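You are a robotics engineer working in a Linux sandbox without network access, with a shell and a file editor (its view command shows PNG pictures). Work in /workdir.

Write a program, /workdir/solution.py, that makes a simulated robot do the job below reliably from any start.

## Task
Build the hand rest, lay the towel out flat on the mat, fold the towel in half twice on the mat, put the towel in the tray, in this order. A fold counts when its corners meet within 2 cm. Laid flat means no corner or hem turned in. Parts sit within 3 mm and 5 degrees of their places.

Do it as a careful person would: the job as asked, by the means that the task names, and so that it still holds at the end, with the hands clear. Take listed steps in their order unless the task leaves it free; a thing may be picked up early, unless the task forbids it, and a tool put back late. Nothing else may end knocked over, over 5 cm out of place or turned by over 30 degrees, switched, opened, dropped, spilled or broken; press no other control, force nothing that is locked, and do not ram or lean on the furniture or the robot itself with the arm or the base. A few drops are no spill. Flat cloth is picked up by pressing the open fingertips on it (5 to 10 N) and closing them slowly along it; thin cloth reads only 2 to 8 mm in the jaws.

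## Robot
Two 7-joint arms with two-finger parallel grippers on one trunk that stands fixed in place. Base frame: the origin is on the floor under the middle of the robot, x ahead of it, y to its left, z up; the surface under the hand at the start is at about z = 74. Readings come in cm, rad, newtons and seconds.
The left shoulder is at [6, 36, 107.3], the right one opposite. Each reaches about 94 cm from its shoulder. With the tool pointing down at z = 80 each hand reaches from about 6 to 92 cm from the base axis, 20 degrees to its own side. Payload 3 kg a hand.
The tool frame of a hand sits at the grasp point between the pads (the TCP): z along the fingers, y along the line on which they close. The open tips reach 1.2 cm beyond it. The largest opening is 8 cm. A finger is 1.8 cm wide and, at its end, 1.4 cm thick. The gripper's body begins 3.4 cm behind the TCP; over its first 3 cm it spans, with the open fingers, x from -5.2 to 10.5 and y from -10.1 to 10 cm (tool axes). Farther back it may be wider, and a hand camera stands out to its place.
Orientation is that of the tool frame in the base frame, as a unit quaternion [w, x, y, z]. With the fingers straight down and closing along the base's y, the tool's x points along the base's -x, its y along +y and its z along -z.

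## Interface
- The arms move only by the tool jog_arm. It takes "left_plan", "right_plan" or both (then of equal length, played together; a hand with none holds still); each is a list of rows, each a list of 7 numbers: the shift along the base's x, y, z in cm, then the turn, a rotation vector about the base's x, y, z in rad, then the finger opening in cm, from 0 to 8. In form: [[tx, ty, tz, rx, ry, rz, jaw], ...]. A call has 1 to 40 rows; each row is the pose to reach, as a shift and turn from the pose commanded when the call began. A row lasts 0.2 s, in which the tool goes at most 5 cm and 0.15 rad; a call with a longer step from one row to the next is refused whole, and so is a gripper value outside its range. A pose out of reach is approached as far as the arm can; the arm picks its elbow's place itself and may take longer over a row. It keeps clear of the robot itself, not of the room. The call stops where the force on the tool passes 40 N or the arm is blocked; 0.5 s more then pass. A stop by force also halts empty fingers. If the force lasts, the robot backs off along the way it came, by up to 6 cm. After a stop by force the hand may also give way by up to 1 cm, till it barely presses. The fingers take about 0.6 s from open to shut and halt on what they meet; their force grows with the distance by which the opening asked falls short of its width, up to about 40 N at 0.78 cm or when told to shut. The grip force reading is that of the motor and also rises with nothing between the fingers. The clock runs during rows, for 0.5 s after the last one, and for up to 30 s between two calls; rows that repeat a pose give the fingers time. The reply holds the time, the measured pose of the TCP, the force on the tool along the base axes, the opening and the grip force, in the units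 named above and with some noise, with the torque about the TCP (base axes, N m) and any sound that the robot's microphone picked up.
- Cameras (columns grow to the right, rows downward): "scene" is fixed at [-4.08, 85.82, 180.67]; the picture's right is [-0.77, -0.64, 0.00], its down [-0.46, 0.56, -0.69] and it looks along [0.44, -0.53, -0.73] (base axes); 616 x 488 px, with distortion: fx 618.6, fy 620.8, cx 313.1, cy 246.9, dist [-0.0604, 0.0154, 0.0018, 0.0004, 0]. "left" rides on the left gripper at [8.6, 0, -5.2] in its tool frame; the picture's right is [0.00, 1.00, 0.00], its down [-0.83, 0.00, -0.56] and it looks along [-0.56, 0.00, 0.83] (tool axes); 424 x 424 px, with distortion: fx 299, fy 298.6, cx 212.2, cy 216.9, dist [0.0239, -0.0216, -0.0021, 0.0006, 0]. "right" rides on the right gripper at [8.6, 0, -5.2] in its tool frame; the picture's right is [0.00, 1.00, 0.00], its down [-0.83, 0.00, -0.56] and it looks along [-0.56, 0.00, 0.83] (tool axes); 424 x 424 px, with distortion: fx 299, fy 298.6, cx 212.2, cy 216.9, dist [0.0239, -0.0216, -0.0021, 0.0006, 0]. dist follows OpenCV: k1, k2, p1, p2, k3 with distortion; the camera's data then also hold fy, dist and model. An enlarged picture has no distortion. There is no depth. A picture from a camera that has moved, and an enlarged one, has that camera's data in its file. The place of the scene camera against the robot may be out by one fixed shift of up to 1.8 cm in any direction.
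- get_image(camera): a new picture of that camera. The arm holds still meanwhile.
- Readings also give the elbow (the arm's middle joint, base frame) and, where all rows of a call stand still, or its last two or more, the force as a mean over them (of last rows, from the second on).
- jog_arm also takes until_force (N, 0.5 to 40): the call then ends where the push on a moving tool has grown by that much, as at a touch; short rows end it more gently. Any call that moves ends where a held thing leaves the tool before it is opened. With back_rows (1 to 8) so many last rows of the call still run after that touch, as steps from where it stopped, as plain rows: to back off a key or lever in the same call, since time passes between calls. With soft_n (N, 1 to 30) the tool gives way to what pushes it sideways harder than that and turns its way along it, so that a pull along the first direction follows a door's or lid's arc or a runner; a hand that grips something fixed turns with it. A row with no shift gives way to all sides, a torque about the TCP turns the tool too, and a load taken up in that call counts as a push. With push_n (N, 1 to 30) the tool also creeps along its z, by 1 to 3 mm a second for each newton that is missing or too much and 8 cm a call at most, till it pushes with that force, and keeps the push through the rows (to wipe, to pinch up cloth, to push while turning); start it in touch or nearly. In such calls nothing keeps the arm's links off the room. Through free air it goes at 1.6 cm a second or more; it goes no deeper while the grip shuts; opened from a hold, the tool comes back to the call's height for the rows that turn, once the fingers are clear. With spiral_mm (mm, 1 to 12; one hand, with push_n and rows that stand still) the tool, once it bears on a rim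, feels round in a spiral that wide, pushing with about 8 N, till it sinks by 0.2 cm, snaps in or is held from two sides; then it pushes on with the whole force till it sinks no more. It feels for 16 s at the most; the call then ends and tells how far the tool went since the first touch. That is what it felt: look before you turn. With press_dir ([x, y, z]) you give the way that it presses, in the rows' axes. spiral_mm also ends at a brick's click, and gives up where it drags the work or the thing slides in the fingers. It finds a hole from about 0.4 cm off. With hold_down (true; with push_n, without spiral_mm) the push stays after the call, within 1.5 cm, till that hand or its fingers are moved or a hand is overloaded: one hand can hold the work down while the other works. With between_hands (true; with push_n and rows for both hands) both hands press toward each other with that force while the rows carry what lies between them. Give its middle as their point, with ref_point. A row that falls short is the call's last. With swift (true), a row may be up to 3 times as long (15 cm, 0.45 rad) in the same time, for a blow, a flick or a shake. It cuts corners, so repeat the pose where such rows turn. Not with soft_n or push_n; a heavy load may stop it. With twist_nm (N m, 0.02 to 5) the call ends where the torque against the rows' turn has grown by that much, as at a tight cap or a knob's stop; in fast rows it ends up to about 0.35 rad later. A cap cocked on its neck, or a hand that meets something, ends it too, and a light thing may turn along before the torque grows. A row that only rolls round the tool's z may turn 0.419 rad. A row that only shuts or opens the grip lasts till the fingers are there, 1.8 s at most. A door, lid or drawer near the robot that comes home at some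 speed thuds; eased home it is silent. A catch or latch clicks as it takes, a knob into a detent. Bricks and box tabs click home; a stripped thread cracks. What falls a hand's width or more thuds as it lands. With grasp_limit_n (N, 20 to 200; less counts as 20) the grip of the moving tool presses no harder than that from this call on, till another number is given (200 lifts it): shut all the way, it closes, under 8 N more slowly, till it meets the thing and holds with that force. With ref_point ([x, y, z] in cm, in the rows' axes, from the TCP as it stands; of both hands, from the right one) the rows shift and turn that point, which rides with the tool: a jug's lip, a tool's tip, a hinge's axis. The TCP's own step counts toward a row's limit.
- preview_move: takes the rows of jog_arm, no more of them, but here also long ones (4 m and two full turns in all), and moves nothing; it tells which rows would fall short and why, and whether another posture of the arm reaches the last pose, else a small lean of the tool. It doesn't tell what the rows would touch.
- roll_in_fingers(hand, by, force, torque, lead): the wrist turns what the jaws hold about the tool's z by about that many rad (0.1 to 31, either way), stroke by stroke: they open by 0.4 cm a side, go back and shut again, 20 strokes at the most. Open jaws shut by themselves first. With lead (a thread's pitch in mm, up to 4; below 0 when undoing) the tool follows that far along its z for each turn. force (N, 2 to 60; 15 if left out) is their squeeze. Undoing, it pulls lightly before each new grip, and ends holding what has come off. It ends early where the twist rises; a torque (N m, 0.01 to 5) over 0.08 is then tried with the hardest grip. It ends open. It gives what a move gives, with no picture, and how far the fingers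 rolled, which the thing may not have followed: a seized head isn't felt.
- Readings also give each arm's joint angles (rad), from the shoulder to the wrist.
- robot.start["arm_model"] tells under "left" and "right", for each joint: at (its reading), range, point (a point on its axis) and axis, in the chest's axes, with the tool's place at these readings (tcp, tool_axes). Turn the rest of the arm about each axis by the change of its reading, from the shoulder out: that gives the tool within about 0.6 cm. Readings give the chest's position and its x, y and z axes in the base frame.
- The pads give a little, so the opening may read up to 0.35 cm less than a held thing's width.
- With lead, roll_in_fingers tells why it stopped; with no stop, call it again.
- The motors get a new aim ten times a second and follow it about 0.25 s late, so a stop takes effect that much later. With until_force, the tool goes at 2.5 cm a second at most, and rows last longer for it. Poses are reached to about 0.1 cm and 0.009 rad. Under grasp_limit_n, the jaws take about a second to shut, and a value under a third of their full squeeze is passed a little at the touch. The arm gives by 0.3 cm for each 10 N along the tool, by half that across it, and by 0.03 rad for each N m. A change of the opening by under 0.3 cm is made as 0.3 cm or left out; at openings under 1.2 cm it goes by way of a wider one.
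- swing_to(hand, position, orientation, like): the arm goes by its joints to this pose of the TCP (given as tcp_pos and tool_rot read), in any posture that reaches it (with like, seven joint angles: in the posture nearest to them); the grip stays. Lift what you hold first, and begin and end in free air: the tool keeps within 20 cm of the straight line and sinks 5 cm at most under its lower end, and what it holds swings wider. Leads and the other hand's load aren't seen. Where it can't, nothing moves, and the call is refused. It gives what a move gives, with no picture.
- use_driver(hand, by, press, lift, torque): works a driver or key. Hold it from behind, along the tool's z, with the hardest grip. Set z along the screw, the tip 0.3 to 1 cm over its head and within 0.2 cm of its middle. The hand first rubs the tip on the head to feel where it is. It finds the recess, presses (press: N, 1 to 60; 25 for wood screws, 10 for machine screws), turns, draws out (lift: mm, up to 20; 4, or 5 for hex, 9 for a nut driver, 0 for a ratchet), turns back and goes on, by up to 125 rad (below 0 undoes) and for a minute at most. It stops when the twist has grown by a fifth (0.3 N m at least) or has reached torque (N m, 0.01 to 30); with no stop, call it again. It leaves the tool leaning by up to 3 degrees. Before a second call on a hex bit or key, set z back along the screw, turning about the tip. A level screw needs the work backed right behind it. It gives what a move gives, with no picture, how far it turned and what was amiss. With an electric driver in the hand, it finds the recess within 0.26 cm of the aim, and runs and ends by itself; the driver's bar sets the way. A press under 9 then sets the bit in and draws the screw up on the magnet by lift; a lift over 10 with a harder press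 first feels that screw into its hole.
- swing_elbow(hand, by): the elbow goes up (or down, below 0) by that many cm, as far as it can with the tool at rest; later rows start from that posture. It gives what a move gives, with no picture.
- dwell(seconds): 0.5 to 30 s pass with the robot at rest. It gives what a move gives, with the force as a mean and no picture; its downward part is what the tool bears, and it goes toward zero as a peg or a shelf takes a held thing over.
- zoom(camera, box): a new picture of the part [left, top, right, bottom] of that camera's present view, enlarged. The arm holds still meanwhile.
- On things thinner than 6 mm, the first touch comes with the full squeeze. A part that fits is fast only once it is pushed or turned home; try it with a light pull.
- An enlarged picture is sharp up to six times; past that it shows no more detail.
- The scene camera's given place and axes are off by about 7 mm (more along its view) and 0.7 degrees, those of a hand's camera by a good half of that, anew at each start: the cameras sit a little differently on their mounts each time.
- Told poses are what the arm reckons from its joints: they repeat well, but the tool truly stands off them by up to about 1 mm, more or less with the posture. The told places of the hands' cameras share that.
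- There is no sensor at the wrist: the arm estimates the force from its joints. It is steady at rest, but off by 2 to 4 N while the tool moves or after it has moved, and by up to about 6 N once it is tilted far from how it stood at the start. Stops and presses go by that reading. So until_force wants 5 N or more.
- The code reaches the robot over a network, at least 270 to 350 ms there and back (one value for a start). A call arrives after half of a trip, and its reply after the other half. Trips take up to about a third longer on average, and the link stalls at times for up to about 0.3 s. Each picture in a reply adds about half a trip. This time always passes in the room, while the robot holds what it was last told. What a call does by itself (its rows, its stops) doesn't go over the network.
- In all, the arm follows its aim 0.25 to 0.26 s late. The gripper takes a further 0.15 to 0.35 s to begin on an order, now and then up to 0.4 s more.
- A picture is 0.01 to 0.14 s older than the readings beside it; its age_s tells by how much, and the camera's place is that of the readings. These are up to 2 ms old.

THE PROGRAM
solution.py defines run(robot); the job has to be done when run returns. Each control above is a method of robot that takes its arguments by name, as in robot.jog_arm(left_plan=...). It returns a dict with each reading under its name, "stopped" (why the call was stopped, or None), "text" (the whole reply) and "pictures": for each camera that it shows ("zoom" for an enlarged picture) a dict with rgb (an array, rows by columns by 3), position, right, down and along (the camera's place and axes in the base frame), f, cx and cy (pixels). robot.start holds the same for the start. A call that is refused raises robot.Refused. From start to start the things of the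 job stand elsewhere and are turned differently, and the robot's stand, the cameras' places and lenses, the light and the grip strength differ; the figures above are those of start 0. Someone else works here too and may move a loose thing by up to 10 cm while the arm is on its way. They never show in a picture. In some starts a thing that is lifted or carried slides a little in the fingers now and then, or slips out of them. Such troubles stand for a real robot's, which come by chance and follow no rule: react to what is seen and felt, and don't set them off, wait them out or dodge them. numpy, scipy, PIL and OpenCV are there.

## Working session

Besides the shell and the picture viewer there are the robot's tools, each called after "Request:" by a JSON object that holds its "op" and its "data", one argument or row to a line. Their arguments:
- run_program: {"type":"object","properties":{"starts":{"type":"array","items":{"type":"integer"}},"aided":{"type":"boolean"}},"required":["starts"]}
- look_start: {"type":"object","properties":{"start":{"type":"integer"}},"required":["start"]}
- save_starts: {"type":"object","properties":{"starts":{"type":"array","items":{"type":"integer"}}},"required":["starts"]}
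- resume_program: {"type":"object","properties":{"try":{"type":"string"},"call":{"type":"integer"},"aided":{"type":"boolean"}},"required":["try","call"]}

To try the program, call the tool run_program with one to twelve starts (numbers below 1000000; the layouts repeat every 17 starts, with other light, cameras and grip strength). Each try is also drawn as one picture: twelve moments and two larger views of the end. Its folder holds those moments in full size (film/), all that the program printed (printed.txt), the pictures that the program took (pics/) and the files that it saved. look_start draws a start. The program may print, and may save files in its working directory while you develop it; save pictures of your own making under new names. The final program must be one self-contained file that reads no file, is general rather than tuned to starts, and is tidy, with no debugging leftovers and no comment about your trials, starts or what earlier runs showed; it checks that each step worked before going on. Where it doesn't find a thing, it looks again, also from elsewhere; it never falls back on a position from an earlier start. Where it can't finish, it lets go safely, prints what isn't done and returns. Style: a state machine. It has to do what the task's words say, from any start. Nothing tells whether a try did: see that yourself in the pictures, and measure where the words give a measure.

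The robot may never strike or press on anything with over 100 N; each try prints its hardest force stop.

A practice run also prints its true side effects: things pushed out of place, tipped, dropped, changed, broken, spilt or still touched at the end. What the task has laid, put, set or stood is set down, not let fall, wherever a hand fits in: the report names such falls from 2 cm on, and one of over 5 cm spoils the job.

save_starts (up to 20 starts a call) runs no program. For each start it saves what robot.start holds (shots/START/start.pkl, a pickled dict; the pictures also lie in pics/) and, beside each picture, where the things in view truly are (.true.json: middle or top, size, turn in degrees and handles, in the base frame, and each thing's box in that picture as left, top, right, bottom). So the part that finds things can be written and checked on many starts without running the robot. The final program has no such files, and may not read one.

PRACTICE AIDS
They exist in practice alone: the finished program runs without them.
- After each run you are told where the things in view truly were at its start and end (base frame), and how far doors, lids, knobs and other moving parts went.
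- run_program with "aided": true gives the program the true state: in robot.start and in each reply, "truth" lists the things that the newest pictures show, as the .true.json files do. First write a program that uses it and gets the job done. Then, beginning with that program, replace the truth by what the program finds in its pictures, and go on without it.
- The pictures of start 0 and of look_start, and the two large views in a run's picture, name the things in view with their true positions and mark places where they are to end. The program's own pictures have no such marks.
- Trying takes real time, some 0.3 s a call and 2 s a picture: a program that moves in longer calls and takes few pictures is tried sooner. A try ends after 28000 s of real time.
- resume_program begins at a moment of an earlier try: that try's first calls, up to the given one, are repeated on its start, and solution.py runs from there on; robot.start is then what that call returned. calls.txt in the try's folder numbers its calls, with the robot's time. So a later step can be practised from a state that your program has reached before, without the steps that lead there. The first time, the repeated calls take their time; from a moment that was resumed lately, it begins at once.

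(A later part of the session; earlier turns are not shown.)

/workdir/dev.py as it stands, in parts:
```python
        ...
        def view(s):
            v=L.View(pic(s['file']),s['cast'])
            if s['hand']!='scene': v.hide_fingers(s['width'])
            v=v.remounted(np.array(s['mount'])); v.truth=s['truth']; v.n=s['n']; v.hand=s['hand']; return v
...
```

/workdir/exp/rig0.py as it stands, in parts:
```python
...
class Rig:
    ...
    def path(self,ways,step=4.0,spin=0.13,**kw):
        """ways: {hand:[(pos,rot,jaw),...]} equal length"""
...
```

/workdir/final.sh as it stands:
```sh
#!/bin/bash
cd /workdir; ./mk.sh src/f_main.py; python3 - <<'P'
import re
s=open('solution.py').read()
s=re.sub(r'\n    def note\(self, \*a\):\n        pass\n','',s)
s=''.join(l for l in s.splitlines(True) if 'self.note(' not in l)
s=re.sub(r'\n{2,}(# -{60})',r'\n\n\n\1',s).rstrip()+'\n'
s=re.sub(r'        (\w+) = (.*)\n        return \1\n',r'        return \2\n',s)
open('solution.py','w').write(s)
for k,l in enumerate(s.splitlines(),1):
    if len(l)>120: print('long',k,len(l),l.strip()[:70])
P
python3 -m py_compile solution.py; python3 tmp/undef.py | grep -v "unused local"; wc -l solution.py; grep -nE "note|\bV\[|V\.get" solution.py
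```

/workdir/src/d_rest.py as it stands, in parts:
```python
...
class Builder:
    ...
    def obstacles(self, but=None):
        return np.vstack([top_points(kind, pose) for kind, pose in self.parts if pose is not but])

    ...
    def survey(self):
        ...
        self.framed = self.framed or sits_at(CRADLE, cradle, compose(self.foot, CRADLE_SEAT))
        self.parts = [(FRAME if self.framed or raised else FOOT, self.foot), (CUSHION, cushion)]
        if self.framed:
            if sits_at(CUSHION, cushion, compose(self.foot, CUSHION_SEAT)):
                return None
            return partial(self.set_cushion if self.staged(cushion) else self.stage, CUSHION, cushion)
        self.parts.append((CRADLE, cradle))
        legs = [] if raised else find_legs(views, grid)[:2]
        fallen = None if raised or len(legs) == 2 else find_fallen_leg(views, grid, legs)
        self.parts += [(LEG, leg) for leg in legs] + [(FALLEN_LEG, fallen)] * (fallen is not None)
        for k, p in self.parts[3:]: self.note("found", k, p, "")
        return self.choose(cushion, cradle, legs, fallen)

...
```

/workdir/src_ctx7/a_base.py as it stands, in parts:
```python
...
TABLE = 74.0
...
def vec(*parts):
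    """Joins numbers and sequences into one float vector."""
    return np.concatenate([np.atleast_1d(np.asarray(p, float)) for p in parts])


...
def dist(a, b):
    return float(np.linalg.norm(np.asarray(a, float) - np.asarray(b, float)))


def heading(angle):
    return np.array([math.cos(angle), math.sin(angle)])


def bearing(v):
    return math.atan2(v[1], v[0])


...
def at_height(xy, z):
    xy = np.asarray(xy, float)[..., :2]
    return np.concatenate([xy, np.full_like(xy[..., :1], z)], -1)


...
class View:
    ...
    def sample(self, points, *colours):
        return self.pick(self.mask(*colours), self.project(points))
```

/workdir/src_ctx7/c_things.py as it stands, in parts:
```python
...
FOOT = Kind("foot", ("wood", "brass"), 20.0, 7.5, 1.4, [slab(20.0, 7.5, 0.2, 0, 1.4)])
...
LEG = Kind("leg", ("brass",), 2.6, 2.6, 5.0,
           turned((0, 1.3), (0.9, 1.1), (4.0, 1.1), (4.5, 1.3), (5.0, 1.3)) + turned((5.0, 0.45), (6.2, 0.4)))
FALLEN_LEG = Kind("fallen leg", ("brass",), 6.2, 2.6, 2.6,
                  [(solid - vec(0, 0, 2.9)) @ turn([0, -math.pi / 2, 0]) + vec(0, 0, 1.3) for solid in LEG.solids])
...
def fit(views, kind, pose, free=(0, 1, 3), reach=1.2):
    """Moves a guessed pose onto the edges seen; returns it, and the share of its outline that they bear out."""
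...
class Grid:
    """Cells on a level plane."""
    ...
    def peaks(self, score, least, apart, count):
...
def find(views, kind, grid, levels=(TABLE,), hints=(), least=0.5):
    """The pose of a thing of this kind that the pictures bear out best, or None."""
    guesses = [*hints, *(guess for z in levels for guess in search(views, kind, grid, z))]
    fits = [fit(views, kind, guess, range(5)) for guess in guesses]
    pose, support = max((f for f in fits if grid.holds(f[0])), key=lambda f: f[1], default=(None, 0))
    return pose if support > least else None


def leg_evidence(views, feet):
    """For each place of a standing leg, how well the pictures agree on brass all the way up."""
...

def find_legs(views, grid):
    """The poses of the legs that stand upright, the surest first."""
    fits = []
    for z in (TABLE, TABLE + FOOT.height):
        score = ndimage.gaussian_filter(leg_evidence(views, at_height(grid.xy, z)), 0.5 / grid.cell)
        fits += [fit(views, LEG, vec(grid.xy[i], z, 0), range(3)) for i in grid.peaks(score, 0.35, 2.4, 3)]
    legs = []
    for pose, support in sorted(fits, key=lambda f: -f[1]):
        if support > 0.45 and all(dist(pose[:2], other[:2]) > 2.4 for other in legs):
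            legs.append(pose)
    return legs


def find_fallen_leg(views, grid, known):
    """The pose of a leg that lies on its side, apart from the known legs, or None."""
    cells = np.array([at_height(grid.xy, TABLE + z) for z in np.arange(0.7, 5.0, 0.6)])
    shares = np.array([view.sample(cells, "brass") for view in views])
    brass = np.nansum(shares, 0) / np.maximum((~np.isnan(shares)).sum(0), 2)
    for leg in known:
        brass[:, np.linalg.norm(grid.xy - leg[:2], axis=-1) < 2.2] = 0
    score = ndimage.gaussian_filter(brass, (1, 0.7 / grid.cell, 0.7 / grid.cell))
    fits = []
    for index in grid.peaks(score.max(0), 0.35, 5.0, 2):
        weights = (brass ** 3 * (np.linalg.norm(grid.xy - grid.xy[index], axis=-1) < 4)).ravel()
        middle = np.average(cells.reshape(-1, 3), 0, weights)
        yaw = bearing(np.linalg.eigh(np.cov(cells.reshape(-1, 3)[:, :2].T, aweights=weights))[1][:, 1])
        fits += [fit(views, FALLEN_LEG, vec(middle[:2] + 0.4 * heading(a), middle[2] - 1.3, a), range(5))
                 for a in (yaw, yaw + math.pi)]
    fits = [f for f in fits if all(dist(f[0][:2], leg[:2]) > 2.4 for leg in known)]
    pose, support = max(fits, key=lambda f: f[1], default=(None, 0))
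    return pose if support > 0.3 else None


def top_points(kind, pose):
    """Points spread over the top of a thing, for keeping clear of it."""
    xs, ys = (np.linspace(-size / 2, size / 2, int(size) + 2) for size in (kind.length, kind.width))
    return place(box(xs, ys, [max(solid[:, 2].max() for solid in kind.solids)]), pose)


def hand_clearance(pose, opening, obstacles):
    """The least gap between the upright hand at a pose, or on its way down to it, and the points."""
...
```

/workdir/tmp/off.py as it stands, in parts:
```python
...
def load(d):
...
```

```bash
cd /workdir; cat src/a_base.py src/b_rig.py src/f_main.py; cat mk.sh
```

```text
"""Builds the hand rest, lays the towel flat, folds it twice and puts it in the tray.

The program is a state machine. A state is a method of Builder or Folder that does one step and returns the next
state, or None when its job is done. A step that goes amiss raises Setback, which leads to the job's recover state.

    Builder: begin > survey > stage, raise_leg, set_leg, set_cradle or set_cushion > survey > ...
    Folder:  begin > look_over > lift > trail > regrasp > lay_triangle > take_point > lay_out > look_over > ...
             look_over > take_pair > lay_out > look_over > ...
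             look_over > fold_once > check_once > fold_twice > check_twice > stow > check_stowed
             a check that fails > unfold > lift > ...
"""

import copy
import math
from contextlib import suppress
from dataclasses import dataclass
from functools import partial
from itertools import groupby, product, zip_longest

import cv2
import numpy as np
from scipy import ndimage, optimize
from scipy.spatial.transform import Rotation

HANDS = ("left", "right")
SIDE = {"left": 1.0, "right": -1.0}
OTHER = {"left": "right", "right": "left"}
UP = np.array([0.0, 0.0, 1.0])
TABLE = 74.0

# The arm, and the hand in tool axes; lengths are in cm throughout.
SHOULDER = {hand: np.array([6.0, 36.0 * side, 107.3]) for hand, side in SIDE.items()}
STRETCH = (22.5, 70.5)
WRIST_BEHIND, WRIST_ASIDE = 20.7, 8.8
TIP = 1.2
CAMERA_AT = np.array([8.6, 0.0, -5.2])
CAMERA_TILT = 0.597
CAMERA_AXES = np.array([[0.0, 1.0, 0.0], [-0.827, 0.0, -0.562], [-0.562, 0.0, 0.827]]).T

# Colours as log(red / green) and log(blue / green), with the table top as grey.
COLOURS = {"grey": (0.0, 0.0), "salmon": (0.28, -0.04), "teal": (-0.28, 0.02), "pink": (0.58, 0.2),
           "purple": (0.22, 0.4), "wood": (0.22, -0.33), "brass": (0.3, -0.8)}
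USUAL_CAST = (-0.01, 0.045)


# ---------------------------------------------------------------- geometry

def vec(*parts):
    """Joins numbers and sequences into one float vector."""
    return np.concatenate([np.atleast_1d(np.asarray(p, float)) for p in parts])


def unit(v):
    v = np.asarray(v, float)
    return v / np.maximum(np.linalg.norm(v, axis=-1, keepdims=True), 1e-9)


def dist(a, b):
    return float(np.linalg.norm(np.asarray(a, float) - np.asarray(b, float)))


def heading(angle):
    return np.array([math.cos(angle), math.sin(angle)])


def bearing(v):
    return math.atan2(v[1], v[0])


def across(v):
    """The plane vector turned a quarter turn to the left."""
    return np.array([-v[1], v[0]])


def wrap(angle, period=2 * math.pi):
    return (angle + period / 2) % period - period / 2


def turn(rotvec):
    return Rotation.from_rotvec(rotvec).as_matrix()


def rotvec(matrix):
    return Rotation.from_matrix(matrix).as_rotvec()


def tool_rot(yaw=0.0, pitch=0.0, roll=0.0):
    """Fingers down, closing across the direction yaw. Pitch swings the tips along yaw, roll to its left."""
    down = np.diag([-1.0, 1.0, -1.0])
    return turn([0, 0, yaw]) @ turn([0, -pitch, 0]) @ turn([roll, 0, 0]) @ down


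def place(points, pose):
    """Points of a thing in the base frame. Its pose is x, y, z, yaw and perhaps a slope along its length."""
    (c, s), (level, rise) = heading(pose[3]), heading(pose[4] if len(pose) > 4 else 0.0)
    axes = np.array([[c * level, s * level, rise], [-s, c, 0], [-c * rise, -s * rise, level]])
    return np.asarray(points, float) @ axes + pose[:3]


def compose(first, second):
    return vec(place(second[:3], first), first[3] + second[3])


def invert(pose):
    return vec(place(-pose[:3], vec(0, 0, 0, -pose[3])), -pose[3])


def at_height(xy, z):
    xy = np.asarray(xy, float)[..., :2]
    return np.concatenate([xy, np.full_like(xy[..., :1], z)], -1)


def box(xs, ys, zs):
    return np.array([(x, y, z) for x in xs for y in ys for z in zs], float)


# ---------------------------------------------------------------- pictures

class View:
    """A picture without distortion, sorted into colours, and the camera that took it."""

    def __init__(self, picture, cast=USUAL_CAST):
        rgb = np.ascontiguousarray(picture["rgb"])
        self.pos = np.array(picture["position"], float)
        axes = np.array([picture["right"], picture["down"], picture["along"]], float).T
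        self.rot = Rotation.from_matrix(axes).as_matrix()
        self.f = np.array([picture["f"], picture.get("fy", picture["f"])], float)
        self.c = np.array([picture["cx"], picture["cy"]], float)
        self.clear = np.ones(rgb.shape[:2], np.float32)
        if picture.get("dist") is not None:
            k = np.array([[self.f[0], 0, self.c[0]], [0, self.f[1], self.c[1]], [0, 0, 1]])
            maps = cv2.initUndistortRectifyMap(k, np.array(picture["dist"], float), None, k,
                                               rgb.shape[1::-1], cv2.CV_32FC1)
            rgb = cv2.remap(rgb, *maps, cv2.INTER_CUBIC, borderMode=cv2.BORDER_REPLICATE)
            self.clear = cv2.remap(self.clear, *maps, cv2.INTER_NEAREST)
        self.rgb = rgb
        self.light = np.log(cv2.GaussianBlur(rgb.astype(np.float32), (0, 0), 0.8) + 4)
        self.sort(cast)

    def sort(self, cast):
        self.chroma = self.light[..., [0, 2]] - self.light[..., 1:2] - np.float32(cast)
        centres = np.array(list(COLOURS.values()), np.float32)
        self.labels = np.argmax(self.chroma @ centres.T - (centres ** 2).sum(1) / 2, -1)

    def mask(self, *colours):
        return np.isin(self.labels, [list(COLOURS).index(c) for c in colours]).astype(np.float32)

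    def hide_fingers(self, opening):
        for side in (-1, 1):
            finger = np.vstack([box((-1.1, 1.1), (-0.2, 1.6), (TIP + 0.2,)), box((-1.4, 1.4), (-0.2, 2.4), (-1.5,)),
                                box((-1.6, 1.6), (0.0, 3.2), (-4.5,))])
            finger[:, 1] = side * (finger[:, 1] + opening / 2)
            self.hide(self.pos + (finger - CAMERA_AT) @ CAMERA_AXES @ self.rot.T)

    def hide(self, solid):
        """Marks what a convex solid covers as not seen."""
        cv2.fillConvexPoly(self.clear, cv2.convexHull(np.int32(np.round(self.project(solid)))), 0)

    def remounted(self, error):
        """The same picture, its camera shifted and turned by an error given in the camera's axes."""
        view = copy.copy(self)
        view.pos, view.rot = self.pos + self.rot @ error[:3], self.rot @ turn(error[3:])
        return view

    def depth(self, points):
        return np.maximum((np.asarray(points, float) - self.pos) @ self.rot[:, 2], 0.5)

    def project(self, points):
        local = (np.asarray(points, float) - self.pos) @ self.rot
        return local[..., :2] / np.maximum(local[..., 2:], 0.5) * self.f + self.c

    def rays(self, pixels):
        flat = (np.asarray(pixels, float) - self.c) / self.f
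        return np.concatenate([flat, np.ones_like(flat[..., :1])], -1) @ self.rot.T

    def on_plane(self, pixels, z):
        rays = self.rays(pixels)
        return self.pos + rays * (z - self.pos[2]) / np.minimum(rays[..., 2:], -1e-3)

    def pick(self, image, pixels):
        """The image's values at the pixels; NaN where the camera sees nothing."""
        where = np.moveaxis(pixels[..., ::-1], -1, 0)
        seen = ndimage.map_coordinates(self.clear, where, order=0) > 0
        return np.where(seen, ndimage.map_coordinates(image, where, order=1), np.nan)

    def sample(self, points, *colours):
        return self.pick(self.mask(*colours), self.project(points))




# ---------------------------------------------------------------- the robot

class Setback(Exception):
    """A step did not go as meant. The state machine looks again and takes it from there."""


def split_rot(hand, rot):
    """A tool orientation as a yaw, within the turn that the hand's wrist allows, and a lean."""
    swing = np.cross(-UP, rot[:, 2])
    lean = unit(swing) * math.atan2(np.linalg.norm(swing), -rot[2, 2])
    upright = turn(-lean) @ rot
    middle = -0.9 * SIDE[hand]
    yaw = middle + wrap(bearing(-upright[:2, 0]) - middle)
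    return vec(yaw, turn([0, 0, -yaw]) @ lean)


def join_rot(parts):
    return turn([0, 0, parts[0]]) @ turn(parts[1:]) @ tool_rot()


def leaning(towards, angle):
    """The turn that leans an upright hand's wrist in a direction."""
    return turn(vec(across(towards), 0) * angle)


def stretch(hand, pos, rot):
    """How far from the shoulder the wrist joint has to be for a tool pose."""
    to_shoulder = SHOULDER[hand] - (pos - WRIST_BEHIND * rot[:, 2])
    along = to_shoulder @ rot[:, 2]
    return math.hypot(along, np.linalg.norm(to_shoulder - along * rot[:, 2]) - WRIST_ASIDE)


def eased(hand, row):
    """A row of position, orientation and opening, with the tool leaning as far as the arm needs to get there."""
    pos, rot = row[:3], join_rot(row[3:7])
    outward = unit((pos - SHOULDER[hand])[:2]) * (1 if stretch(hand, pos, rot) < np.mean(STRETCH) else -1)
    for angle in np.arange(0, 1.0, 0.02):
        leant = leaning(outward, angle) @ rot
        if STRETCH[0] < stretch(hand, pos, leant) < STRETCH[1]:
            return vec(pos, split_rot(hand, leant), row[7]) if angle else row
    return row


def subdivided(track, step):
    """Steps along a track of rows for one or two hands, none of them longer than the arms accept."""
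    rows = [track[0]]
    for goal in track[1:]:
        change = goal - rows[-1]
        longest = max(np.linalg.norm(change[:, :3], axis=1).max() / step,
                      np.linalg.norm(change[:, 3:7], axis=1).max() / 0.13)
        rows += list(np.linspace(rows[-1], goal, max(1, math.ceil(longest - 0.01)) + 1)[1:])
    return rows


def camera_pose(eye, yaw=0.0, tilt=0.0):
    """The tool pose that puts the hand's camera at eye, looking down and by tilt towards yaw."""
    rot = tool_rot(yaw, tilt - CAMERA_TILT)
    return np.asarray(eye, float) - rot @ CAMERA_AT, rot


class Rig:
    """Moves the hands to poses in the base frame, and keeps the newest readings."""

    def __init__(self, robot):
        self.robot = robot
        self.read = dict(robot.start)
        self.jaw = {h: 0.0 if self.read[h + "_grip_force"] > 5 else min(self.width(h), 8.0) for h in HANDS}
        self.mount = {h: np.zeros(6) for h in HANDS}
        self.cast = {h: USUAL_CAST for h in HANDS}

    def call(self, name, **args):
        try:
            reply = getattr(self.robot, name)(**args)
        except self.robot.Refused as refusal:
            raise Setback(f"{name} was refused: {refusal}") from refusal
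        self.read.update(reply)
        return reply

    def pos(self, hand):
        return np.array(self.read[hand + "_tcp_pos"], float)

    def rot(self, hand):
        w, x, y, z = self.read[hand + "_tool_rot"]
        return Rotation.from_quat([x, y, z, w]).as_matrix()

    def yaw(self, hand):
        return split_rot(hand, self.rot(hand))[0]

    def pose(self, hand):
        return vec(self.pos(hand), self.yaw(hand))

    def width(self, hand):
        return float(self.read[hand + "_gripper_width"])

    def squeeze(self, hand):
        return float(self.read[hand + "_grip_force"])

    def force(self, hand):
        return np.array(self.read[hand + "_wrist_force"], float)

    def jog(self, plans, **options):
        """Plays rows as they are; returns why the call stopped, or None."""
        rows = {h + "_plan": np.round(np.array(plan, float), 4).tolist() for h, plan in plans.items()}
        stopped = self.call("jog_arm", **rows, **options)["stopped"]
        for hand, plan in plans.items():
            self.jaw[hand] = float(plan[-1][6])
        return stopped

    def follow(self, ways, step=4.5, **options):
        """Takes each hand through its (position, rotation, opening) stations; None keeps a value."""
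        track = [np.array([vec(self.pos(h), split_rot(h, self.rot(h)), self.jaw[h]) for h in ways])]
        for stations in zip_longest(*ways.values(), fillvalue=()):
            track.append(track[-1].copy())
            for hand, row, station in zip(ways, track[-1], stations):
                pos, rot, jaw = (*station, None, None, None)[:3]
                row[:3] = row[:3] if pos is None else pos
                row[3:7] = row[3:7] if rot is None else split_rot(hand, rot)
                row[7] = row[7] if jaw is None else jaw
        track = subdivided(track, step)
        track = subdivided(track[:1] + [np.array([*map(eased, ways, rows)]) for rows in track[1:]], step)
        for first in range(0, len(track) - 1, 40):
            plans = {}
            for hand, (base, *rows) in zip(ways, np.swapaxes(track[first:first + 41], 0, 1)):
                plans[hand] = [vec(row[:3] - base[:3], rotvec(join_rot(row[3:7]) @ join_rot(base[3:7]).T), row[7])
                               for row in rows]
            stopped = self.jog(plans, **options)
            if stopped:
                return stopped
        return None

    def travel(self, step=4.5, **ways):
        """Like follow, through free air: a stop is a setback."""
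        stopped = self.follow(ways, step)
        if stopped:
            raise Setback(stopped)

    def go(self, hand, pos=None, rot=None, jaw=None, step=4.5):
        self.travel(step, **{hand: [(pos, rot, jaw)]})

    def rise(self, hand, z):
        if self.pos(hand)[2] < z - 0.3:
            self.go(hand, vec(self.pos(hand)[:2], z), step=3.0)

    def settle(self, hand, pos, rot):
        """Brings the tool to a pose as exactly as the arm can."""
        for _ in range(3):
            self.go(hand, pos, rot, step=3.0)
            if dist(self.pos(hand)[:2], pos[:2]) < 0.04:
                break
        self.expect(hand, pos, rot)

    def expect(self, hand, pos, rot):
        if dist(self.pos(hand), pos) > 0.5 or np.linalg.norm(rotvec(self.rot(hand) @ rot.T)) > 0.1:
            raise Setback(f"the {hand} arm falls short")

    def drift(self, hand):
        """How far the upper arm has rolled out of its plain posture."""
        return abs(self.read[hand + "_joint angles"][2])

    def unwind(self, hand):
        """Gives an arm its plain posture again, with the tool where it is."""
        pos, side = self.pos(hand), SIDE[hand]
        swing = bearing(pos - SHOULDER[hand])
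        self.call("swing_to", hand=hand, position=pos.tolist(), orientation=list(self.read[hand + "_tool_rot"]),
                  like=[-side * swing, -0.4, 0.0, 2.6, 0.0, 0.9, side * (self.yaw(hand) - swing)])

    def grip(self, hand, jaw):
        self.jog({hand: [vec(np.zeros(6), jaw)]})

    def tighten(self, hand):
        """Makes jaws that have halted on soft cloth close on, without opening them first."""
        for limit in (20, 200):
            self.jog({hand: [np.zeros(7)]}, grasp_limit_n=limit)

    def lower(self, hand, z, force=6.0):
        """Goes straight down to the height z, or to a touch before it; returns whether it touched."""
        return self.follow({hand: [(vec(self.pos(hand)[:2], z),)]}, 0.4, until_force=force) is not None

    def look(self, hand, around=None):
        """A picture of the hand's camera; enlarged to the given points, if any."""
        if around is None:
            return self.corrected(hand, self.call("get_image", camera=hand)["pictures"][hand])
        whole = self.robot.start["pictures"][hand]
        size = whole["rgb"].shape[1]
        local = ((np.asarray(around, float) - self.pos(hand)) @ self.rot(hand) - CAMERA_AT) @ CAMERA_AXES
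        pixels = local[:, :2] / np.maximum(local[:, 2:], 1.0) * whole["f"] + [whole["cx"], whole["cy"]]
        half = float(np.clip(np.ptp(pixels, axis=0).max() / 2, size / 10, size / 2))
        middle = np.clip((pixels.min(0) + pixels.max(0)) / 2, half, size - half)
        part = [int(round(v)) for v in vec(middle - half, middle + half)]
        return self.corrected(hand, self.call("zoom", camera=hand, box=part)["pictures"]["zoom"])

    def corrected(self, hand, picture):
        view = View(picture, self.cast[hand])
        view.hide_fingers(self.width(hand))
        return view.remounted(self.mount[hand])

    def look_at(self, hand, point, far, yaw=0.0, tilt=0.0, around=None):
        """Takes the hand's camera to where it sees the point from that far, and takes a picture."""
        self.go(hand, *camera_pose(point + far * vec(-math.sin(tilt) * heading(yaw), math.cos(tilt)), yaw, tilt))
        return self.look(hand, around)




# ---------------------------------------------------------------- the whole job

STEPS = ("build the hand rest", "lay the towel out flat", "fold it once", "fold it again", "put it in the tray")
# Besides a setback, what a picture that makes no sense may raise while it is measured.
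MISHAPS = (Setback, ArithmeticError, LookupError, ValueError)


def work(job, state, limit):
    """Runs a job through so many states at the most; returns whether it is done. If not, the job lets go."""
    for _ in range(limit):
        try:
            state = state()
        except MISHAPS as mishap:
            print(f"Looking again: {mishap}")
            state = job.recover
        if state is None:
            return True
    with suppress(*MISHAPS):
        job.recover()
    return False


def run(robot):
    bench = Bench(robot)
    builder, folder = Builder(bench), Folder(bench)
    if not work(builder, builder.begin, 80):
        undone = STEPS
    elif not work(folder, folder.begin, 200):
        undone = STEPS[1 + folder.steps_done():]
    else:
        undone = () if work(builder, builder.survey, 30) else STEPS[:1]
    for hand in HANDS if bench.mat_measured else ():
        with suppress(Setback):
            bench.park(hand)
    print(f"Not done: {', '.join(undone)}." if undone else "The job is done.")
#!/bin/bash
cd /workdir; cat src/a_base.py src/c_things.py src/c_towel.py src/b_rig.py src/d_rest.py src/e_towel.py "$@" > solution.py; python3 -m py_compile solution.py
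```

```bash
cd /workdir; cat > tmp/legs.py <<'E'
import sys,glob
sys.path.insert(0,'tmp')
from off import *
from multiprocessing import Pool
def one(d):
    out=[]
    try:
        mat,cast,sv=load(d)
    except Exception as e:
        return [f'{d} {e!r}']
    grid=S.Grid(mat[:2]+(-20,-22),mat[:2]+(34,46),0.4)
    for n,(r,f) in enumerate(sv[:4]):
        views=f(); row=[]
        for z in (74,75.4):
            score=S.ndimage.gaussian_filter(S.leg_evidence(views,S.at_height(grid.xy,z)),0.5/grid.cell)
            for k,i in enumerate(grid.peaks(score,0.35,2.4,8)):
                p,s=S.fit(views,S.LEG,S.vec(grid.xy[i],z,0),range(3))
                if s>0.25: row.append(f'[{z:.0f}#{k} {p[0]-mat[0]:.0f},{p[1]-mat[1]:.0f},{p[2]:.1f} e{score[i]:.2f} s{s:.2f}]')
        out.append(f'{d} {n} '+' '.join(row))
    return out
if __name__=='__main__':
    ds=[p.split('/')[-1] for r in sys.argv[1:] for p in sorted(glob.glob(f'runs/{r}_start*'))]
    with Pool(4) as P:
        for o in P.imap(one,ds): print('\n'.join(o),flush=True)
E
nproc; time python3 tmp/legs.py 049 051 > tmp/legs.txt; grep -E "^[0-9_a-z]+ 0 " tmp/legs.txt
```

```text
2
049_start100 0 [74#0 -15,23,74.0 e0.76 s0.83] [74#1 -17,39,73.9 e0.65 s0.63] [74#2 -15,23,74.0 e0.51 s0.83] [74#4 -17,39,73.9 e0.36 s0.63] [75#0 -15,23,74.0 e0.82 s0.83] [75#1 -17,39,73.9 e0.57 s0.63] [75#2 -15,22,77.0 e0.49 s0.43]
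049_start101 0 [74#0 -16,24,74.0 e0.79 s0.86] [74#1 -15,40,74.0 e0.69 s0.62] [74#2 -15,38,75.3 e0.46 s0.58] [74#3 -16,26,73.3 e0.44 s0.26] [74#4 -16,24,74.0 e0.43 s0.85] [75#0 -16,24,74.0 e0.79 s0.85] [75#1 -15,40,74.0 e0.59 s0.62] [75#2 -16,24,74.0 e0.49 s0.85] [75#3 -16,25,75.2 e0.39 s0.57] [75#5 -15,39,75.2 e0.37 s0.58]
049_start102 0 [74#0 -4,43,74.0 e0.81 s0.85] [74#1 -16,28,74.0 e0.77 s0.88] [74#2 -16,29,72.0 e0.45 s0.40] [74#3 -16,28,74.0 e0.37 s0.86] [75#0 -4,43,74.0 e0.79 s0.85] [75#1 -16,28,74.0 e0.71 s0.88] [75#2 -16,27,76.8 e0.45 s0.40]
049_start103 0 [74#0 -16,21,74.0 e0.79 s0.85] [74#1 -16,37,74.0 e0.63 s0.62] [74#2 -16,21,74.0 e0.43 s0.85] [74#3 -16,37,74.0 e0.36 s0.62] [75#0 -16,21,74.0 e0.76 s0.85] [75#1 -16,37,74.0 e0.50 s0.62] [75#3 -16,21,74.1 e0.38 s0.85]
049_start104 0 [74#0 -16,21,74.1 e0.81 s0.87] [74#1 -19,38,74.1 e0.71 s0.77] [74#6 -16,21,74.1 e0.48 s0.87] [75#0 -16,21,74.1 e0.79 s0.87] [75#2 -19,38,74.1 e0.64 s0.77]
049_start105 0 [74#0 -17,28,74.0 e0.78 s0.77] [74#1 -15,32,74.0 e0.65 s0.64] [74#2 -17,28,74.0 e0.61 s0.76] [74#3 -15,34,76.4 e0.52 s0.34] [75#0 -17,28,74.0 e0.78 s0.77] [75#1 -15,32,74.2 e0.71 s0.63] [75#2 -15,34,76.4 e0.52 s0.34] [75#3 -17,28,74.1 e0.51 s0.74]
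049_start106 0 [74#0 -15,20,74.1 e0.82 s0.86] [74#1 -17,31,74.0 e0.61 s0.75] [74#2 -15,20,74.1 e0.54 s0.86] [74#3 -17,31,78.8 e0.45 s0.30] [75#0 -15,20,74.1 e0.78 s0.86] [75#1 -17,31,74.0 e0.54 s0.75] [75#2 -17,30,76.8 e0.47 s0.38] [75#3 -15,20,74.1 e0.39 s0.85] [75#4 -15,20,74.1 e0.37 s0.69]
049_start107 0 [74#0 -19,41,74.1 e0.79 s0.78] [74#1 -13,39,74.0 e0.65 s0.62] [74#3 -19,42,74.6 e0.43 s0.31] [74#4 -19,41,74.1 e0.40 s0.77] [74#6 -13,36,73.4 e0.37 s0.28] [75#0 -19,41,74.1 e0.72 s0.78] [75#1 -13,39,74.0 e0.62 s0.62] [75#2 -18,39,75.6 e0.46 s0.54]
049_start108 0 [74#0 -8,43,74.0 e0.81 s0.75] [74#1 -11,37,74.0 e0.68 s0.58] [74#2 -8,43,74.0 e0.51 s0.75] [74#3 -11,35,76.3 e0.44 s0.47] [75#0 -8,43,74.0 e0.77 s0.75] [75#1 -11,37,74.0 e0.59 s0.58] [75#2 -8,43,74.0 e0.54 s0.75]
049_start109 0 [74#0 19,21,74.1 e0.84 s0.93] [74#1 -15,29,74.1 e0.62 s0.75] [74#2 -15,29,74.1 e0.43 s0.75] [75#0 19,21,74.1 e0.76 s0.93] [75#1 -15,31,76.1 e0.60 s0.46] [75#2 -15,28,77.2 e0.43 s0.37]
049_start110 0 [74#0 -15,21,74.1 e0.82 s0.86] [74#1 -16,37,74.1 e0.68 s0.63] [74#2 -15,21,74.1 e0.53 s0.86] [74#4 -16,36,75.8 e0.35 s0.53] [74#5 -15,22,72.2 e0.35 s0.42] [75#0 -15,21,74.1 e0.81 s0.86] [75#1 -16,37,74.1 e0.53 s0.63] [75#2 -15,21,74.2 e0.43 s0.86]
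049_start111 0 [74#0 -5,37,74.0 e0.74 s0.80] [74#1 -14,30,74.0 e0.69 s0.75] [74#2 -13,33,74.0 e0.53 s0.32] [75#0 -5,37,74.0 e0.68 s0.80] [75#1 -14,30,74.0 e0.65 s0.75] [75#2 -14,32,76.2 e0.51 s0.47] [75#4 -5,37,74.0 e0.36 s0.80]
051_start112 0 [74#0 -15,21,74.1 e0.83 s0.88] [74#1 -12,39,74.1 e0.66 s0.62] [74#2 -15,21,74.1 e0.51 s0.88] [74#3 -12,37,76.0 e0.45 s0.40] [75#0 -15,21,74.1 e0.81 s0.88] [75#1 -12,39,74.1 e0.63 s0.62] [75#2 -15,21,74.1 e0.50 s0.88]
051_start113 0 [74#0 11,40,74.0 e0.79 s0.78] [74#1 -15,23,74.0 e0.78 s0.86] [74#3 -15,23,74.0 e0.44 s0.76] [75#0 -15,23,74.0 e0.76 s0.86] [75#1 11,40,74.0 e0.70 s0.78] [75#2 -15,23,74.1 e0.47 s0.84]
051_start114 0 [74#0 -14,40,74.0 e0.66 s0.60] [74#1 -17,30,74.0 e0.66 s0.73] [74#2 -14,38,75.2 e0.44 s0.55] [74#3 -17,30,74.0 e0.43 s0.73] [75#0 -17,30,74.0 e0.63 s0.73] [75#1 -14,40,74.0 e0.62 s0.60] [75#2 -16,28,77.1 e0.43 s0.40] [75#4 -14,38,75.8 e0.36 s0.54]
051_start115 0 [74#0 -19,28,74.1 e0.81 s0.89] [74#1 -15,37,74.0 e0.66 s0.63] [74#2 -19,29,71.2 e0.43 s0.30] [74#3 -15,37,74.0 e0.35 s0.63] [75#0 -19,28,74.1 e0.79 s0.89] [75#1 -15,37,74.0 e0.51 s0.63] [75#3 -19,28,78.7 e0.39 s0.35]
051_start116 0 [74#0 -17,23,74.1 e0.81 s0.87] [74#1 -15,34,74.1 e0.68 s0.68] [74#2 -17,23,78.8 e0.43 s0.48] [74#3 -17,23,74.1 e0.43 s0.87] [74#4 -15,34,74.1 e0.40 s0.68] [75#0 -17,23,74.1 e0.85 s0.87] [75#1 -15,34,74.1 e0.57 s0.68] [75#2 -17,23,74.1 e0.52 s0.86] [75#3 -15,35,77.1 e0.41 s0.27] [75#4 -15,32,76.7 e0.37 s0.43] [75#5 -17,24,75.1 e0.35 s0.51]
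051_start117 0 [74#0 -15,23,74.1 e0.81 s0.86] [74#1 -17,39,74.0 e0.70 s0.69] [74#2 -15,23,74.1 e0.56 s0.86] [74#4 -17,39,74.0 e0.36 s0.67] [74#5 -14,25,72.5 e0.35 s0.26] [75#0 -15,23,74.1 e0.80 s0.86] [75#1 -17,39,74.0 e0.60 s0.69] [75#2 -15,23,74.1 e0.53 s0.85] [75#3 -17,41,77.1 e0.38 s0.26] [75#4 -17,38,74.9 e0.36 s0.57]
051_start118 0 [74#0 -16,24,74.0 e0.79 s0.85] [74#1 -15,40,74.0 e0.67 s0.62] [74#2 -15,39,75.2 e0.43 s0.57] [74#3 -16,26,73.7 e0.42 s0.28] [74#4 -16,24,74.0 e0.40 s0.85] [75#0 -16,24,74.0 e0.79 s0.85] [75#1 -15,40,74.0 e0.59 s0.62] [75#2 -16,24,74.0 e0.45 s0.85] [75#4 -15,40,74.0 e0.37 s0.62] [75#5 -16,25,75.3 e0.37 s0.56]
051_start119 0 [74#0 -4,43,74.1 e0.79 s0.83] [74#1 -16,28,74.1 e0.66 s0.80] [74#2 -16,30,71.9 e0.46 s0.40] [75#0 -4,43,74.1 e0.73 s0.83] [75#1 -16,28,74.1 e0.63 s0.80] [75#2 -16,27,77.1 e0.40 s0.41] [75#3 -4,43,74.1 e0.39 s0.83]
051_start120 0 [74#1 -16,21,74.0 e0.78 s0.84] [74#3 -16,37,74.0 e0.64 s0.60] [75#2 -16,21,74.0 e0.75 s0.84] [75#5 -16,37,74.0 e0.51 s0.60]
051_start121 0 [74#0 -16,21,74.1 e0.80 s0.85] [74#1 -19,38,74.0 e0.66 s0.74] [74#2 -16,21,74.1 e0.48 s0.85] [75#0 -16,21,74.1 e0.77 s0.85] [75#1 -19,38,74.0 e0.62 s0.74] [75#2 -16,21,74.1 e0.42 s0.83]
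051_start122 0 [74#0 -17,28,74.0 e0.80 s0.79] [74#1 -15,32,74.0 e0.68 s0.68] [74#2 -17,28,74.0 e0.62 s0.79] [74#3 -15,34,71.8 e0.48 s0.35] [75#0 -17,28,74.0 e0.79 s0.79] [75#1 -15,32,74.2 e0.72 s0.63] [75#2 -15,34,76.5 e0.55 s0.37] [75#3 -17,28,74.0 e0.52 s0.79]
051_start123 0 [74#0 -15,20,74.1 e0.83 s0.87] [74#1 -17,31,74.0 e0.60 s0.74] [74#2 -15,20,74.1 e0.50 s0.87] [74#3 -17,33,72.0 e0.45 s0.47] [74#4 -15,20,74.0 e0.36 s0.51] [75#0 -15,20,74.1 e0.80 s0.87] [75#1 -17,31,74.0 e0.56 s0.74] [75#2 -17,31,74.0 e0.44 s0.74] [75#3 -15,20,74.1 e0.40 s0.85]
real	1m44.107s
user	3m22.039s
sys	0m1.292s
```

```bash
cd /workdir; python3 - <<'E'
import re,math
for l in open('tmp/legs.txt'):
    d,n=l.split()[:2]
    c=[(float(m[5])+float(m[6]),m[1],m[2],float(m[3].split(',')[0]),float(m[3].split(',')[1]),float(m[4]),float(m[5]),float(m[6])) for m in re.finditer(r'\[(\d+)#(\d) (-?\d+,-?\d+),([\d.]+) e([\d.]+) s([\d.]+)\]',l)]
    keep=[]
    for x in sorted(c,reverse=True):
        if x[7]>0.45 and all(math.hypot(x[3]-k[3],x[4]-k[4])>2.4 for k in keep): keep.append(x)
    if n!='0' and (len(keep)!=2 or keep[1][0]<1.25): print(d,n,[(k[3],k[4],k[5],k[6],k[7]) for k in keep])
E
wc -l tmp/legs.txt
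```

```text
96 tmp/legs.txt
```

```bash
cd /workdir; python3 - <<'E'
p='src/c_things.py'; s=open(p).read()
old=s[s.index('def find_legs('):s.index('def top_points(')]
new='''def find_legs(views, grid):
    """The poses of the legs that stand upright, the surest first."""
    fits = []
    for z in (TABLE, TABLE + FOOT.height):
        score = ndimage.gaussian_filter(leg_evidence(views, at_height(grid.xy, z)), 0.5 / grid.cell)
        fits += [(*fit(views, LEG, vec(grid.xy[i], z, 0), range(3)), score[i]) for i in grid.peaks(score, 0.35, 2.4, 8)]
    legs = []
    for pose, support, evidence in sorted(fits, key=lambda f: -f[1] - f[2]):
        if support > 0.45 and support + evidence > 1.0 and all(dist(pose[:2], other[:2]) > 2.4 for other in legs):
            legs.append(pose)
    return legs


def find_fallen_leg(views, grid, known, bases):
    """The pose of a leg, apart from the known ones, that lies on the table or on the base points; or None."""
    cells = np.array([at_height(grid.xy, TABLE + z) for z in np.arange(0.7, 5.0, 0.6)])
    shares = np.array([view.sample(cells, "brass") for view in views])
    brass = np.nansum(shares, 0) / np.maximum((~np.isnan(shares)).sum(0), 2)
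    for leg in known:
        brass[:, np.linalg.norm(grid.xy - leg[:2], axis=-1) < 2.2] = 0
    score = ndimage.gaussian_filter(brass, (1, 0.7 / grid.cell, 0.7 / grid.cell))
    fits = []
    for index in grid.peaks(score.max(0), 0.35, 5.0, 5):
        weights = (brass ** 3 * (np.linalg.norm(grid.xy - grid.xy[index], axis=-1) < 4)).ravel()
        middle = np.average(cells.reshape(-1, 3), 0, weights)
        yaw = bearing(np.linalg.eigh(np.cov(cells.reshape(-1, 3)[:, :2].T, aweights=weights))[1][:, 1])
        fits += [fit(views, FALLEN_LEG, vec(middle[:2] + 0.4 * heading(a), middle[2] - 1.3, a), range(5))
                 for a in (yaw, yaw + math.pi)]

    def plausible(pose):
        """A leg that is only printed on the leaflet seems to float, or to stick in the table."""
        borne = np.linalg.norm(bases[:, :2] - pose[:2], axis=1).min() < 3.5
        level = abs(pose[2] - TABLE) < 0.7 and abs(pose[4]) < 0.2
        return (borne or level) and all(dist(pose[:2], leg[:2]) > 2.4 for leg in known)

    pose, support = max((f for f in fits if plausible(f[0])), key=lambda f: f[1], default=(None, 0))
    return pose if support > 0.3 else None


'''
open(p,'w').write(s.replace(old,new))
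p='src/d_rest.py'; s=open(p).read()
s=s.replace("find_fallen_leg(views, grid, legs)","find_fallen_leg(views, grid, legs, self.obstacles())")
open(p,'w').write(s)
E
./final.sh; grep -l "fallen" runs/*/printed.txt runs/*/log.txt 2>/dev/null | head -30
```

```text
unused globals {'run'}
unused methods set()
1761 solution.py
runs/027_start7/printed.txt
runs/020_start0/log.txt
runs/020_start10/log.txt
runs/020_start11/log.txt
runs/020_start13/log.txt
runs/020_start2/log.txt
runs/020_start5/log.txt
runs/021_start0/log.txt
runs/021_start13/log.txt
runs/021_start5/log.txt
runs/027_start15/log.txt
runs/027_start7/log.txt
runs/044_start4/log.txt
```

```bash
cd /workdir; grep -H -i "found.*fallen\|fallen.*found" runs/02[017]_*/log.txt runs/044*/log.txt | cut -c1-220 | head -50; grep -H "fallen" runs/04[6-9]*/printed.txt runs/05*/printed.txt | head
```

```text
runs/021_start0/log.txt:  95 found fallen leg [50.2  33.88 74.    1.87  0.01]  err [ 0.   -0.12  0.  ] 89.4 tilt 90
runs/021_start0/log.txt:  126 found fallen leg [50.21 33.87 74.01  1.88  0.  ]  err [ 0.01 -0.13  0.01] 89.5 tilt 90
runs/021_start0/log.txt:  153 found fallen leg [45.22 33.53 74.05 -0.    0.  ]  err [-0.28  0.03  0.05] 89.8 tilt 90
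runs/021_start13/log.txt:  90 found fallen leg [47.38 33.03 74.05  1.89  0.01]  err [ 0.08 -0.17  0.05] 89.3 tilt 90
runs/021_start13/log.txt:  120 found fallen leg [47.35 33.03 74.    1.89  0.03]  err [ 0.05 -0.17 -0.  ] 89.5 tilt 90
runs/021_start13/log.txt:  146 found fallen leg [45.31 33.65 74.02  0.01  0.02]  err [-0.19  0.05  0.02] -89.5 tilt 90
runs/021_start5/log.txt:  96 found fallen leg [46.29 30.9  74.03  2.86 -0.  ]  err [0.39 0.   0.03] -89.4 tilt 90
runs/021_start5/log.txt:  126 found fallen leg [46.3  30.9  74.02  2.85 -0.01]  err [0.4  0.   0.02] -89.5 tilt 90
runs/021_start5/log.txt:  154 found fallen leg [45.93 33.39 74.    0.02  0.01]  err [-0.07 -0.01  0.  ] 90.0 tilt 90
runs/027_start15/log.txt:  152 found fallen leg [45.43 18.07 74.11 -2.98 -0.02]  err [0.13 0.07 0.51] -89.9 tilt 90
runs/027_start15/log.txt:  180 found fallen leg [46.4  18.51 74.09 -0.    0.03]  err [-0.2   0.11  0.49] 89.9 tilt 90
runs/027_start15/log.txt:  203 found fallen leg [46.36 18.86 74.07 -0.02  0.02]  err [-0.34  0.06  0.47] 89.8 tilt 90
runs/027_start7/log.txt:  152 found fallen leg [66.28 31.62 75.79  0.73 -0.11]  err [1.48 1.42 0.39] -51.1 tilt 0
runs/027_start7/log.txt:  177 found fallen leg [66.42 31.75 74.96  3.91 -0.14]  err [ 1.52  1.45 -0.44] -48.7 tilt 0
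runs/027_start7/log.txt:  196 found fallen leg [66.42 31.78 75.08  3.93 -0.08]  err [ 1.52  1.48 -0.32] -47.6 tilt 0
runs/044_start4/log.txt:  122 found fallen leg [56.46 49.89 74.02 -2.59  0.01]  err [0.26 0.19 0.42] -89.2 tilt 90
runs/044_start4/log.txt:  152 found fallen leg [56.47 49.88 74.06 -2.59  0.01]  err [0.27 0.18 0.46] -89.3 tilt 90
runs/044_start4/log.txt:  181 found fallen leg [46.78 33.66 74.07  0.01  0.01]  err [-0.02  0.06  0.47] -89.4 tilt 90
```

```bash
cd /workdir; cat > tmp/fl.py <<'E'
import sys
sys.path.insert(0,'tmp')
from off import *
for d in sys.argv[1:]:
    mat,cast,sv=load(d)
    grid=S.Grid(mat[:2]+(-20,-22),mat[:2]+(34,46),0.4)
    for n,(r,f) in enumerate(sv[:6]):
        views=f()
        parts=[(k,S.find(views,k,grid)) for k in (S.FOOT,S.CRADLE,S.CUSHION)]
        bases=np.vstack([S.top_points(k,p) for k,p in parts if p is not None])
        legs=S.find_legs(views,grid)
        print(d,n,r[0].split('/')[-1],[l[:3] for l in legs],S.find_fallen_leg(views,grid,legs,bases),flush=True)
E
python3 tmp/fl.py 051_start120 044_start4 027_start7 027_start15
```

```text
051_start120 0 019_left.png [array([37.25, 18.72, 74.04]), array([37.45, 34.67, 74.  ])] None
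051_start120 1 046_left.png [array([37.24, 18.7 , 74.03]), array([37.42, 34.63, 74.06])] [42.1  18.58 92.    1.38 -0.5 ]
051_start120 2 078_left.png [array([37.2 , 18.73, 74.04]), array([37.41, 34.65, 74.06])] None
051_start120 3 109_left.png [array([37.22, 18.73, 74.  ]), array([37.42, 34.67, 74.03])] None
051_start120 4 141_left.png [array([37.22, 18.73, 74.  ]), array([64.21, 35.42, 75.38])] None
051_start120 5 177_left.png [array([64.51, 21.83, 75.38]), array([64.24, 35.43, 75.4 ])] None
044_start4 0 021_left.png [array([38.9 , 27.4 , 74.11]), array([36.94, 38.9 , 74.07])] None
044_start4 1 052_left.png [array([38.91, 27.38, 74.12]), array([36.94, 38.86, 74.04])] None
044_start4 2 076_left.png [array([38.93, 27.4 , 74.11]), array([36.92, 38.85, 74.05])] None
044_start4 3 108_left.png [array([38.92, 27.42, 74.1 ]), array([36.93, 38.88, 74.04])] None
044_start4 4 143_left.png [array([36.93, 38.84, 74.08])] [56.46 49.89 74.02 -2.59  0.01]
044_start4 5 177_left.png [array([74.13, 39.01, 75.56])] [56.47 49.88 74.04 -2.59  0.02]
027_start7 0 019_left.png [array([72.52, 13.1 , 74.02]), array([38.28, 21.7 , 74.03])] None
027_start7 1 051_left.png [array([72.49, 13.12, 74.02]), array([38.26, 21.74, 74.02])] None
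027_start7 2 082_left.png [array([72.54, 13.14, 74.03]), array([38.3 , 21.73, 74.04])] None
027_start7 3 115_left.png [array([72.03, 20.12, 74.04]), array([38.28, 21.69, 74.01])] None
027_start7 4 144_left.png [array([38.23, 21.66, 74.04])] None
027_start7 5 176_left.png [array([64.85, 30.24, 75.38])] None
027_start15 0 020_left.png [array([38.79, 15.87, 74.12]), array([36.69, 31.75, 74.11])] None
027_start15 1 046_left.png [array([38.81, 15.89, 74.14]), array([36.66, 31.73, 74.07])] None
027_start15 2 075_left.png [array([38.78, 15.85, 74.06]), array([36.65, 31.73, 74.03])] None
027_start15 3 104_left.png [array([38.77, 15.86, 74.08]), array([36.64, 31.74, 74.05])] None
027_start15 4 136_left.png [array([69.68, 16.94, 75.49]), array([36.64, 31.72, 74.05])] None
027_start15 5 177_left.png [array([69.7 , 17.28, 75.52])] [45.43 18.07 74.11 -2.98 -0.02]
```

```bash
cd /workdir; python3 - <<'E'
p='src/c_things.py'; s=open(p).read()
s=s.replace("""        borne = np.linalg.norm(bases[:, :2] - pose[:2], axis=1).min() < 3.5
""","""        borne = np.linalg.norm(bases - pose[:3], axis=1).min() < 4.0
""")
open(p,'w').write(s)
E
./final.sh; sed -n 135,200p runs/027_start7/log.txt | cut -c1-170 | grep -v "^ *[0-9]* *jog" | head -50; cat > tmp/q.py <<'E'
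import sys
sys.path.insert(0,'tmp')
from off import *
mat,cast,sv=load('027_start7')
grid=S.Grid(mat[:2]+(-20,-22),mat[:2]+(34,46),0.4)
for n in (4,5):
    views=sv[n][1]()
    for z in (74,75.4):
        score=S.ndimage.gaussian_filter(S.leg_evidence(views,S.at_height(grid.xy,z)),0.5/grid.cell)
        for i in grid.peaks(score,0.2,2.4,8): print(n,z,grid.xy[i],round(score[i],2),*S.fit(views,S.LEG,S.vec(grid.xy[i],z,0),range(3)))
views=sv[4][1]()
pal=np.array([(128,128,128),(250,160,140),(0,160,160),(255,60,140),(140,60,200),(150,100,40),(255,230,0)],np.uint8)
Image.fromarray(np.vstack([np.hstack([pal[v.labels] for v in views]),np.hstack([v.rgb for v in views])])).resize((1590,636)).save('/workdir/tmp/a.png')
E
python3 tmp/q.py
```

```text
unused globals {'run'}
unused methods set()
1761 solution.py
  297 pinched  [ 64.98 -20.15  76.78] ('right', 0.38, 34.6) 
lay_out 297 627.8
  299 hang  [ 1.   12.42 13.2   0.52  0.38] False 
look_over 301 646.1
  306 outline area 818 open 0.93 len  sides [27.84 28.95 28.78 28.45] (d0.8 e0.2) (d0.9 e0.2) (d1.2 e0.0) (d1.4 e0.2)
      own [[38.7, -22.4, 74.5], [38.9, 6.5, 74.5], [67.9, 6.5, 74.9], [66.6, -22.5, 74.5]]
  306 pair   (np.float64(2.4), True) 
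take_pair 306 656.5
  309 corner left [67.95  6.4  74.83] doubt 0.9 err [ 0.05 -0.1  -0.07]
  314 pinched  [66.69  4.05 76.91] ('left', 0.26, 34.1) 
  316 corner right [ 66.6  -22.24  75.13] doubt 1.0 err [ 0.   -0.04  0.63]
  321 pinched  [ 64.73 -20.19  76.78] ('right', 0.52, 5.1) 
lay_out 321 690.9
  323 hang  [ 1.   12.16 13.17  0.26  0.52] False 
look_over 325 712.6
  330 outline area 811 open 0.93 len  sides [27.55 28.93 28.74 28.93] (d1.0 e0.2) (d1.1 e0.2) (d1.3 e0.3) (d1.4 e0.1)
      own [[39.0, -23.3, 74.5], [37.8, 6.0, 74.5], [66.6, 6.7, 75.4], [66.7, -22.1, 74.5]]
  330 pair   (np.float64(2.6), True) 
take_pair 330 721.7
  333 corner left [37.89  5.94 74.63] doubt 0.9 err [ 0.09 -0.06  0.13]
   STOP 336 stopped in row 9 (left hand): the force on the tool passed its limit at 40 N (the readings are from after the 
  339 pinched  [39.58  4.34 77.1 ] ('left', 0.42, 33.9) 
  341 corner right [ 39.12 -23.03  74.63] doubt 0.9 err [0.12 0.07 0.13]
  346 pinched  [ 41.   -21.04  76.99] ('right', 0.3, 14.3) 
lay_out 346 755.6
  348 hang  [-1.   12.5  13.23  0.42  0.28] False 
look_over 350 777.8
  355 outline area 831 open 0.95 len  sides [27.5  28.7  28.88 28.41] (d0.9 e0.2) (d0.9 e0.3) (d1.1 e0.3) (d1.1 e0.1)
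      own [[37.3, -21.6, 74.8], [37.5, 6.9, 74.9], [66.6, 6.8, 74.8], [65.1, -22.0, 74.5]]
lift 355 786.5
  358 corner left [37.73  6.98 74.83] doubt 1.0 err [ 0.23  0.08 -0.07]
  363 pinched  [39.65  5.07 77.14] ('left', 0.54, 7.1) 
trail 363 804.9
regrasp 365 818.9
  367 outline area 607 open 0.63 len 38.6 sides [ 1.2  41.27  5.62 41.3 ] (d1.6 e2.4 r4)
  369 corner right [ 55.25 -23.34  74.63] doubt 1.3 err [ 0.05 -0.14  0.13]
  374 pinched  [ 54.71 -20.62  77.64] ('right', 0.0, 26.3) 
SETBACK 374 the pinch did not take the cloth
recover 374 834.5
4 74 [38.31 22.46] 0.77 [38.23 21.66 74.04  0.    0.  ] 0.8494208494208494
4 74 [37.91 20.06] 0.52 [38.23 21.66 74.04  0.    0.  ] 0.8494208494208494
4 74 [37.91 24.86] 0.34 [38.16 24.78 73.94  0.    0.  ] 0.3116279069767442
4 74 [38.31 17.66] 0.21 [38.39 18.47 74.49  0.    0.  ] 0.22525597269624573
4 75.4 [38.31 22.46] 0.78 [38.15 23.11 75.87  0.    0.  ] 0.592964824120603
4 75.4 [38.71 20.06] 0.56 [38.35 20.24 76.76  0.    0.  ] 0.4780701754385965
4 75.4 [37.91 24.86] 0.29 [38.16 24.17 73.66  0.    0.  ] 0.3017241379310345
5 74 [65.11 30.06] 0.96 [64.85 30.24 75.38  0.    0.  ] 0.9596273291925466
5 74 [66.71 28.06] 0.36 [64.85 30.24 75.38  0.    0.  ] 0.9565217391304348
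5 74 [67.11 31.66] 0.33 [64.85 30.24 75.38  0.    0.  ] 0.9565217391304348
5 74 [62.71 29.66] 0.22 [64.84 30.25 71.03  0.    0.  ] 0.43733333333333335
5 74 [63.51 32.06] 0.21 [64.84 30.25 70.98  0.    0.  ] 0.42328042328042326
5 75.4 [64.71 30.06] 0.98 [64.85 30.24 75.38  0.    0.  ] 0.9565217391304348
5 75.4 [63.11 32.06] 0.31 [64.84 30.3  72.63  0.    0.  ] 0.4305555555555556
5 75.4 [66.71 28.46] 0.29 [64.86 30.3  77.88  0.    0.  ] 0.3107142857142857
5 75.4 [62.71 28.46] 0.25 [63.81 29.43 73.97  0.    0.  ] 0.22905027932960895
5 75.4 [66.71 31.66] 0.22 [66.25 31.31 77.12  0.    0.  ] 0.07722007722007722
```

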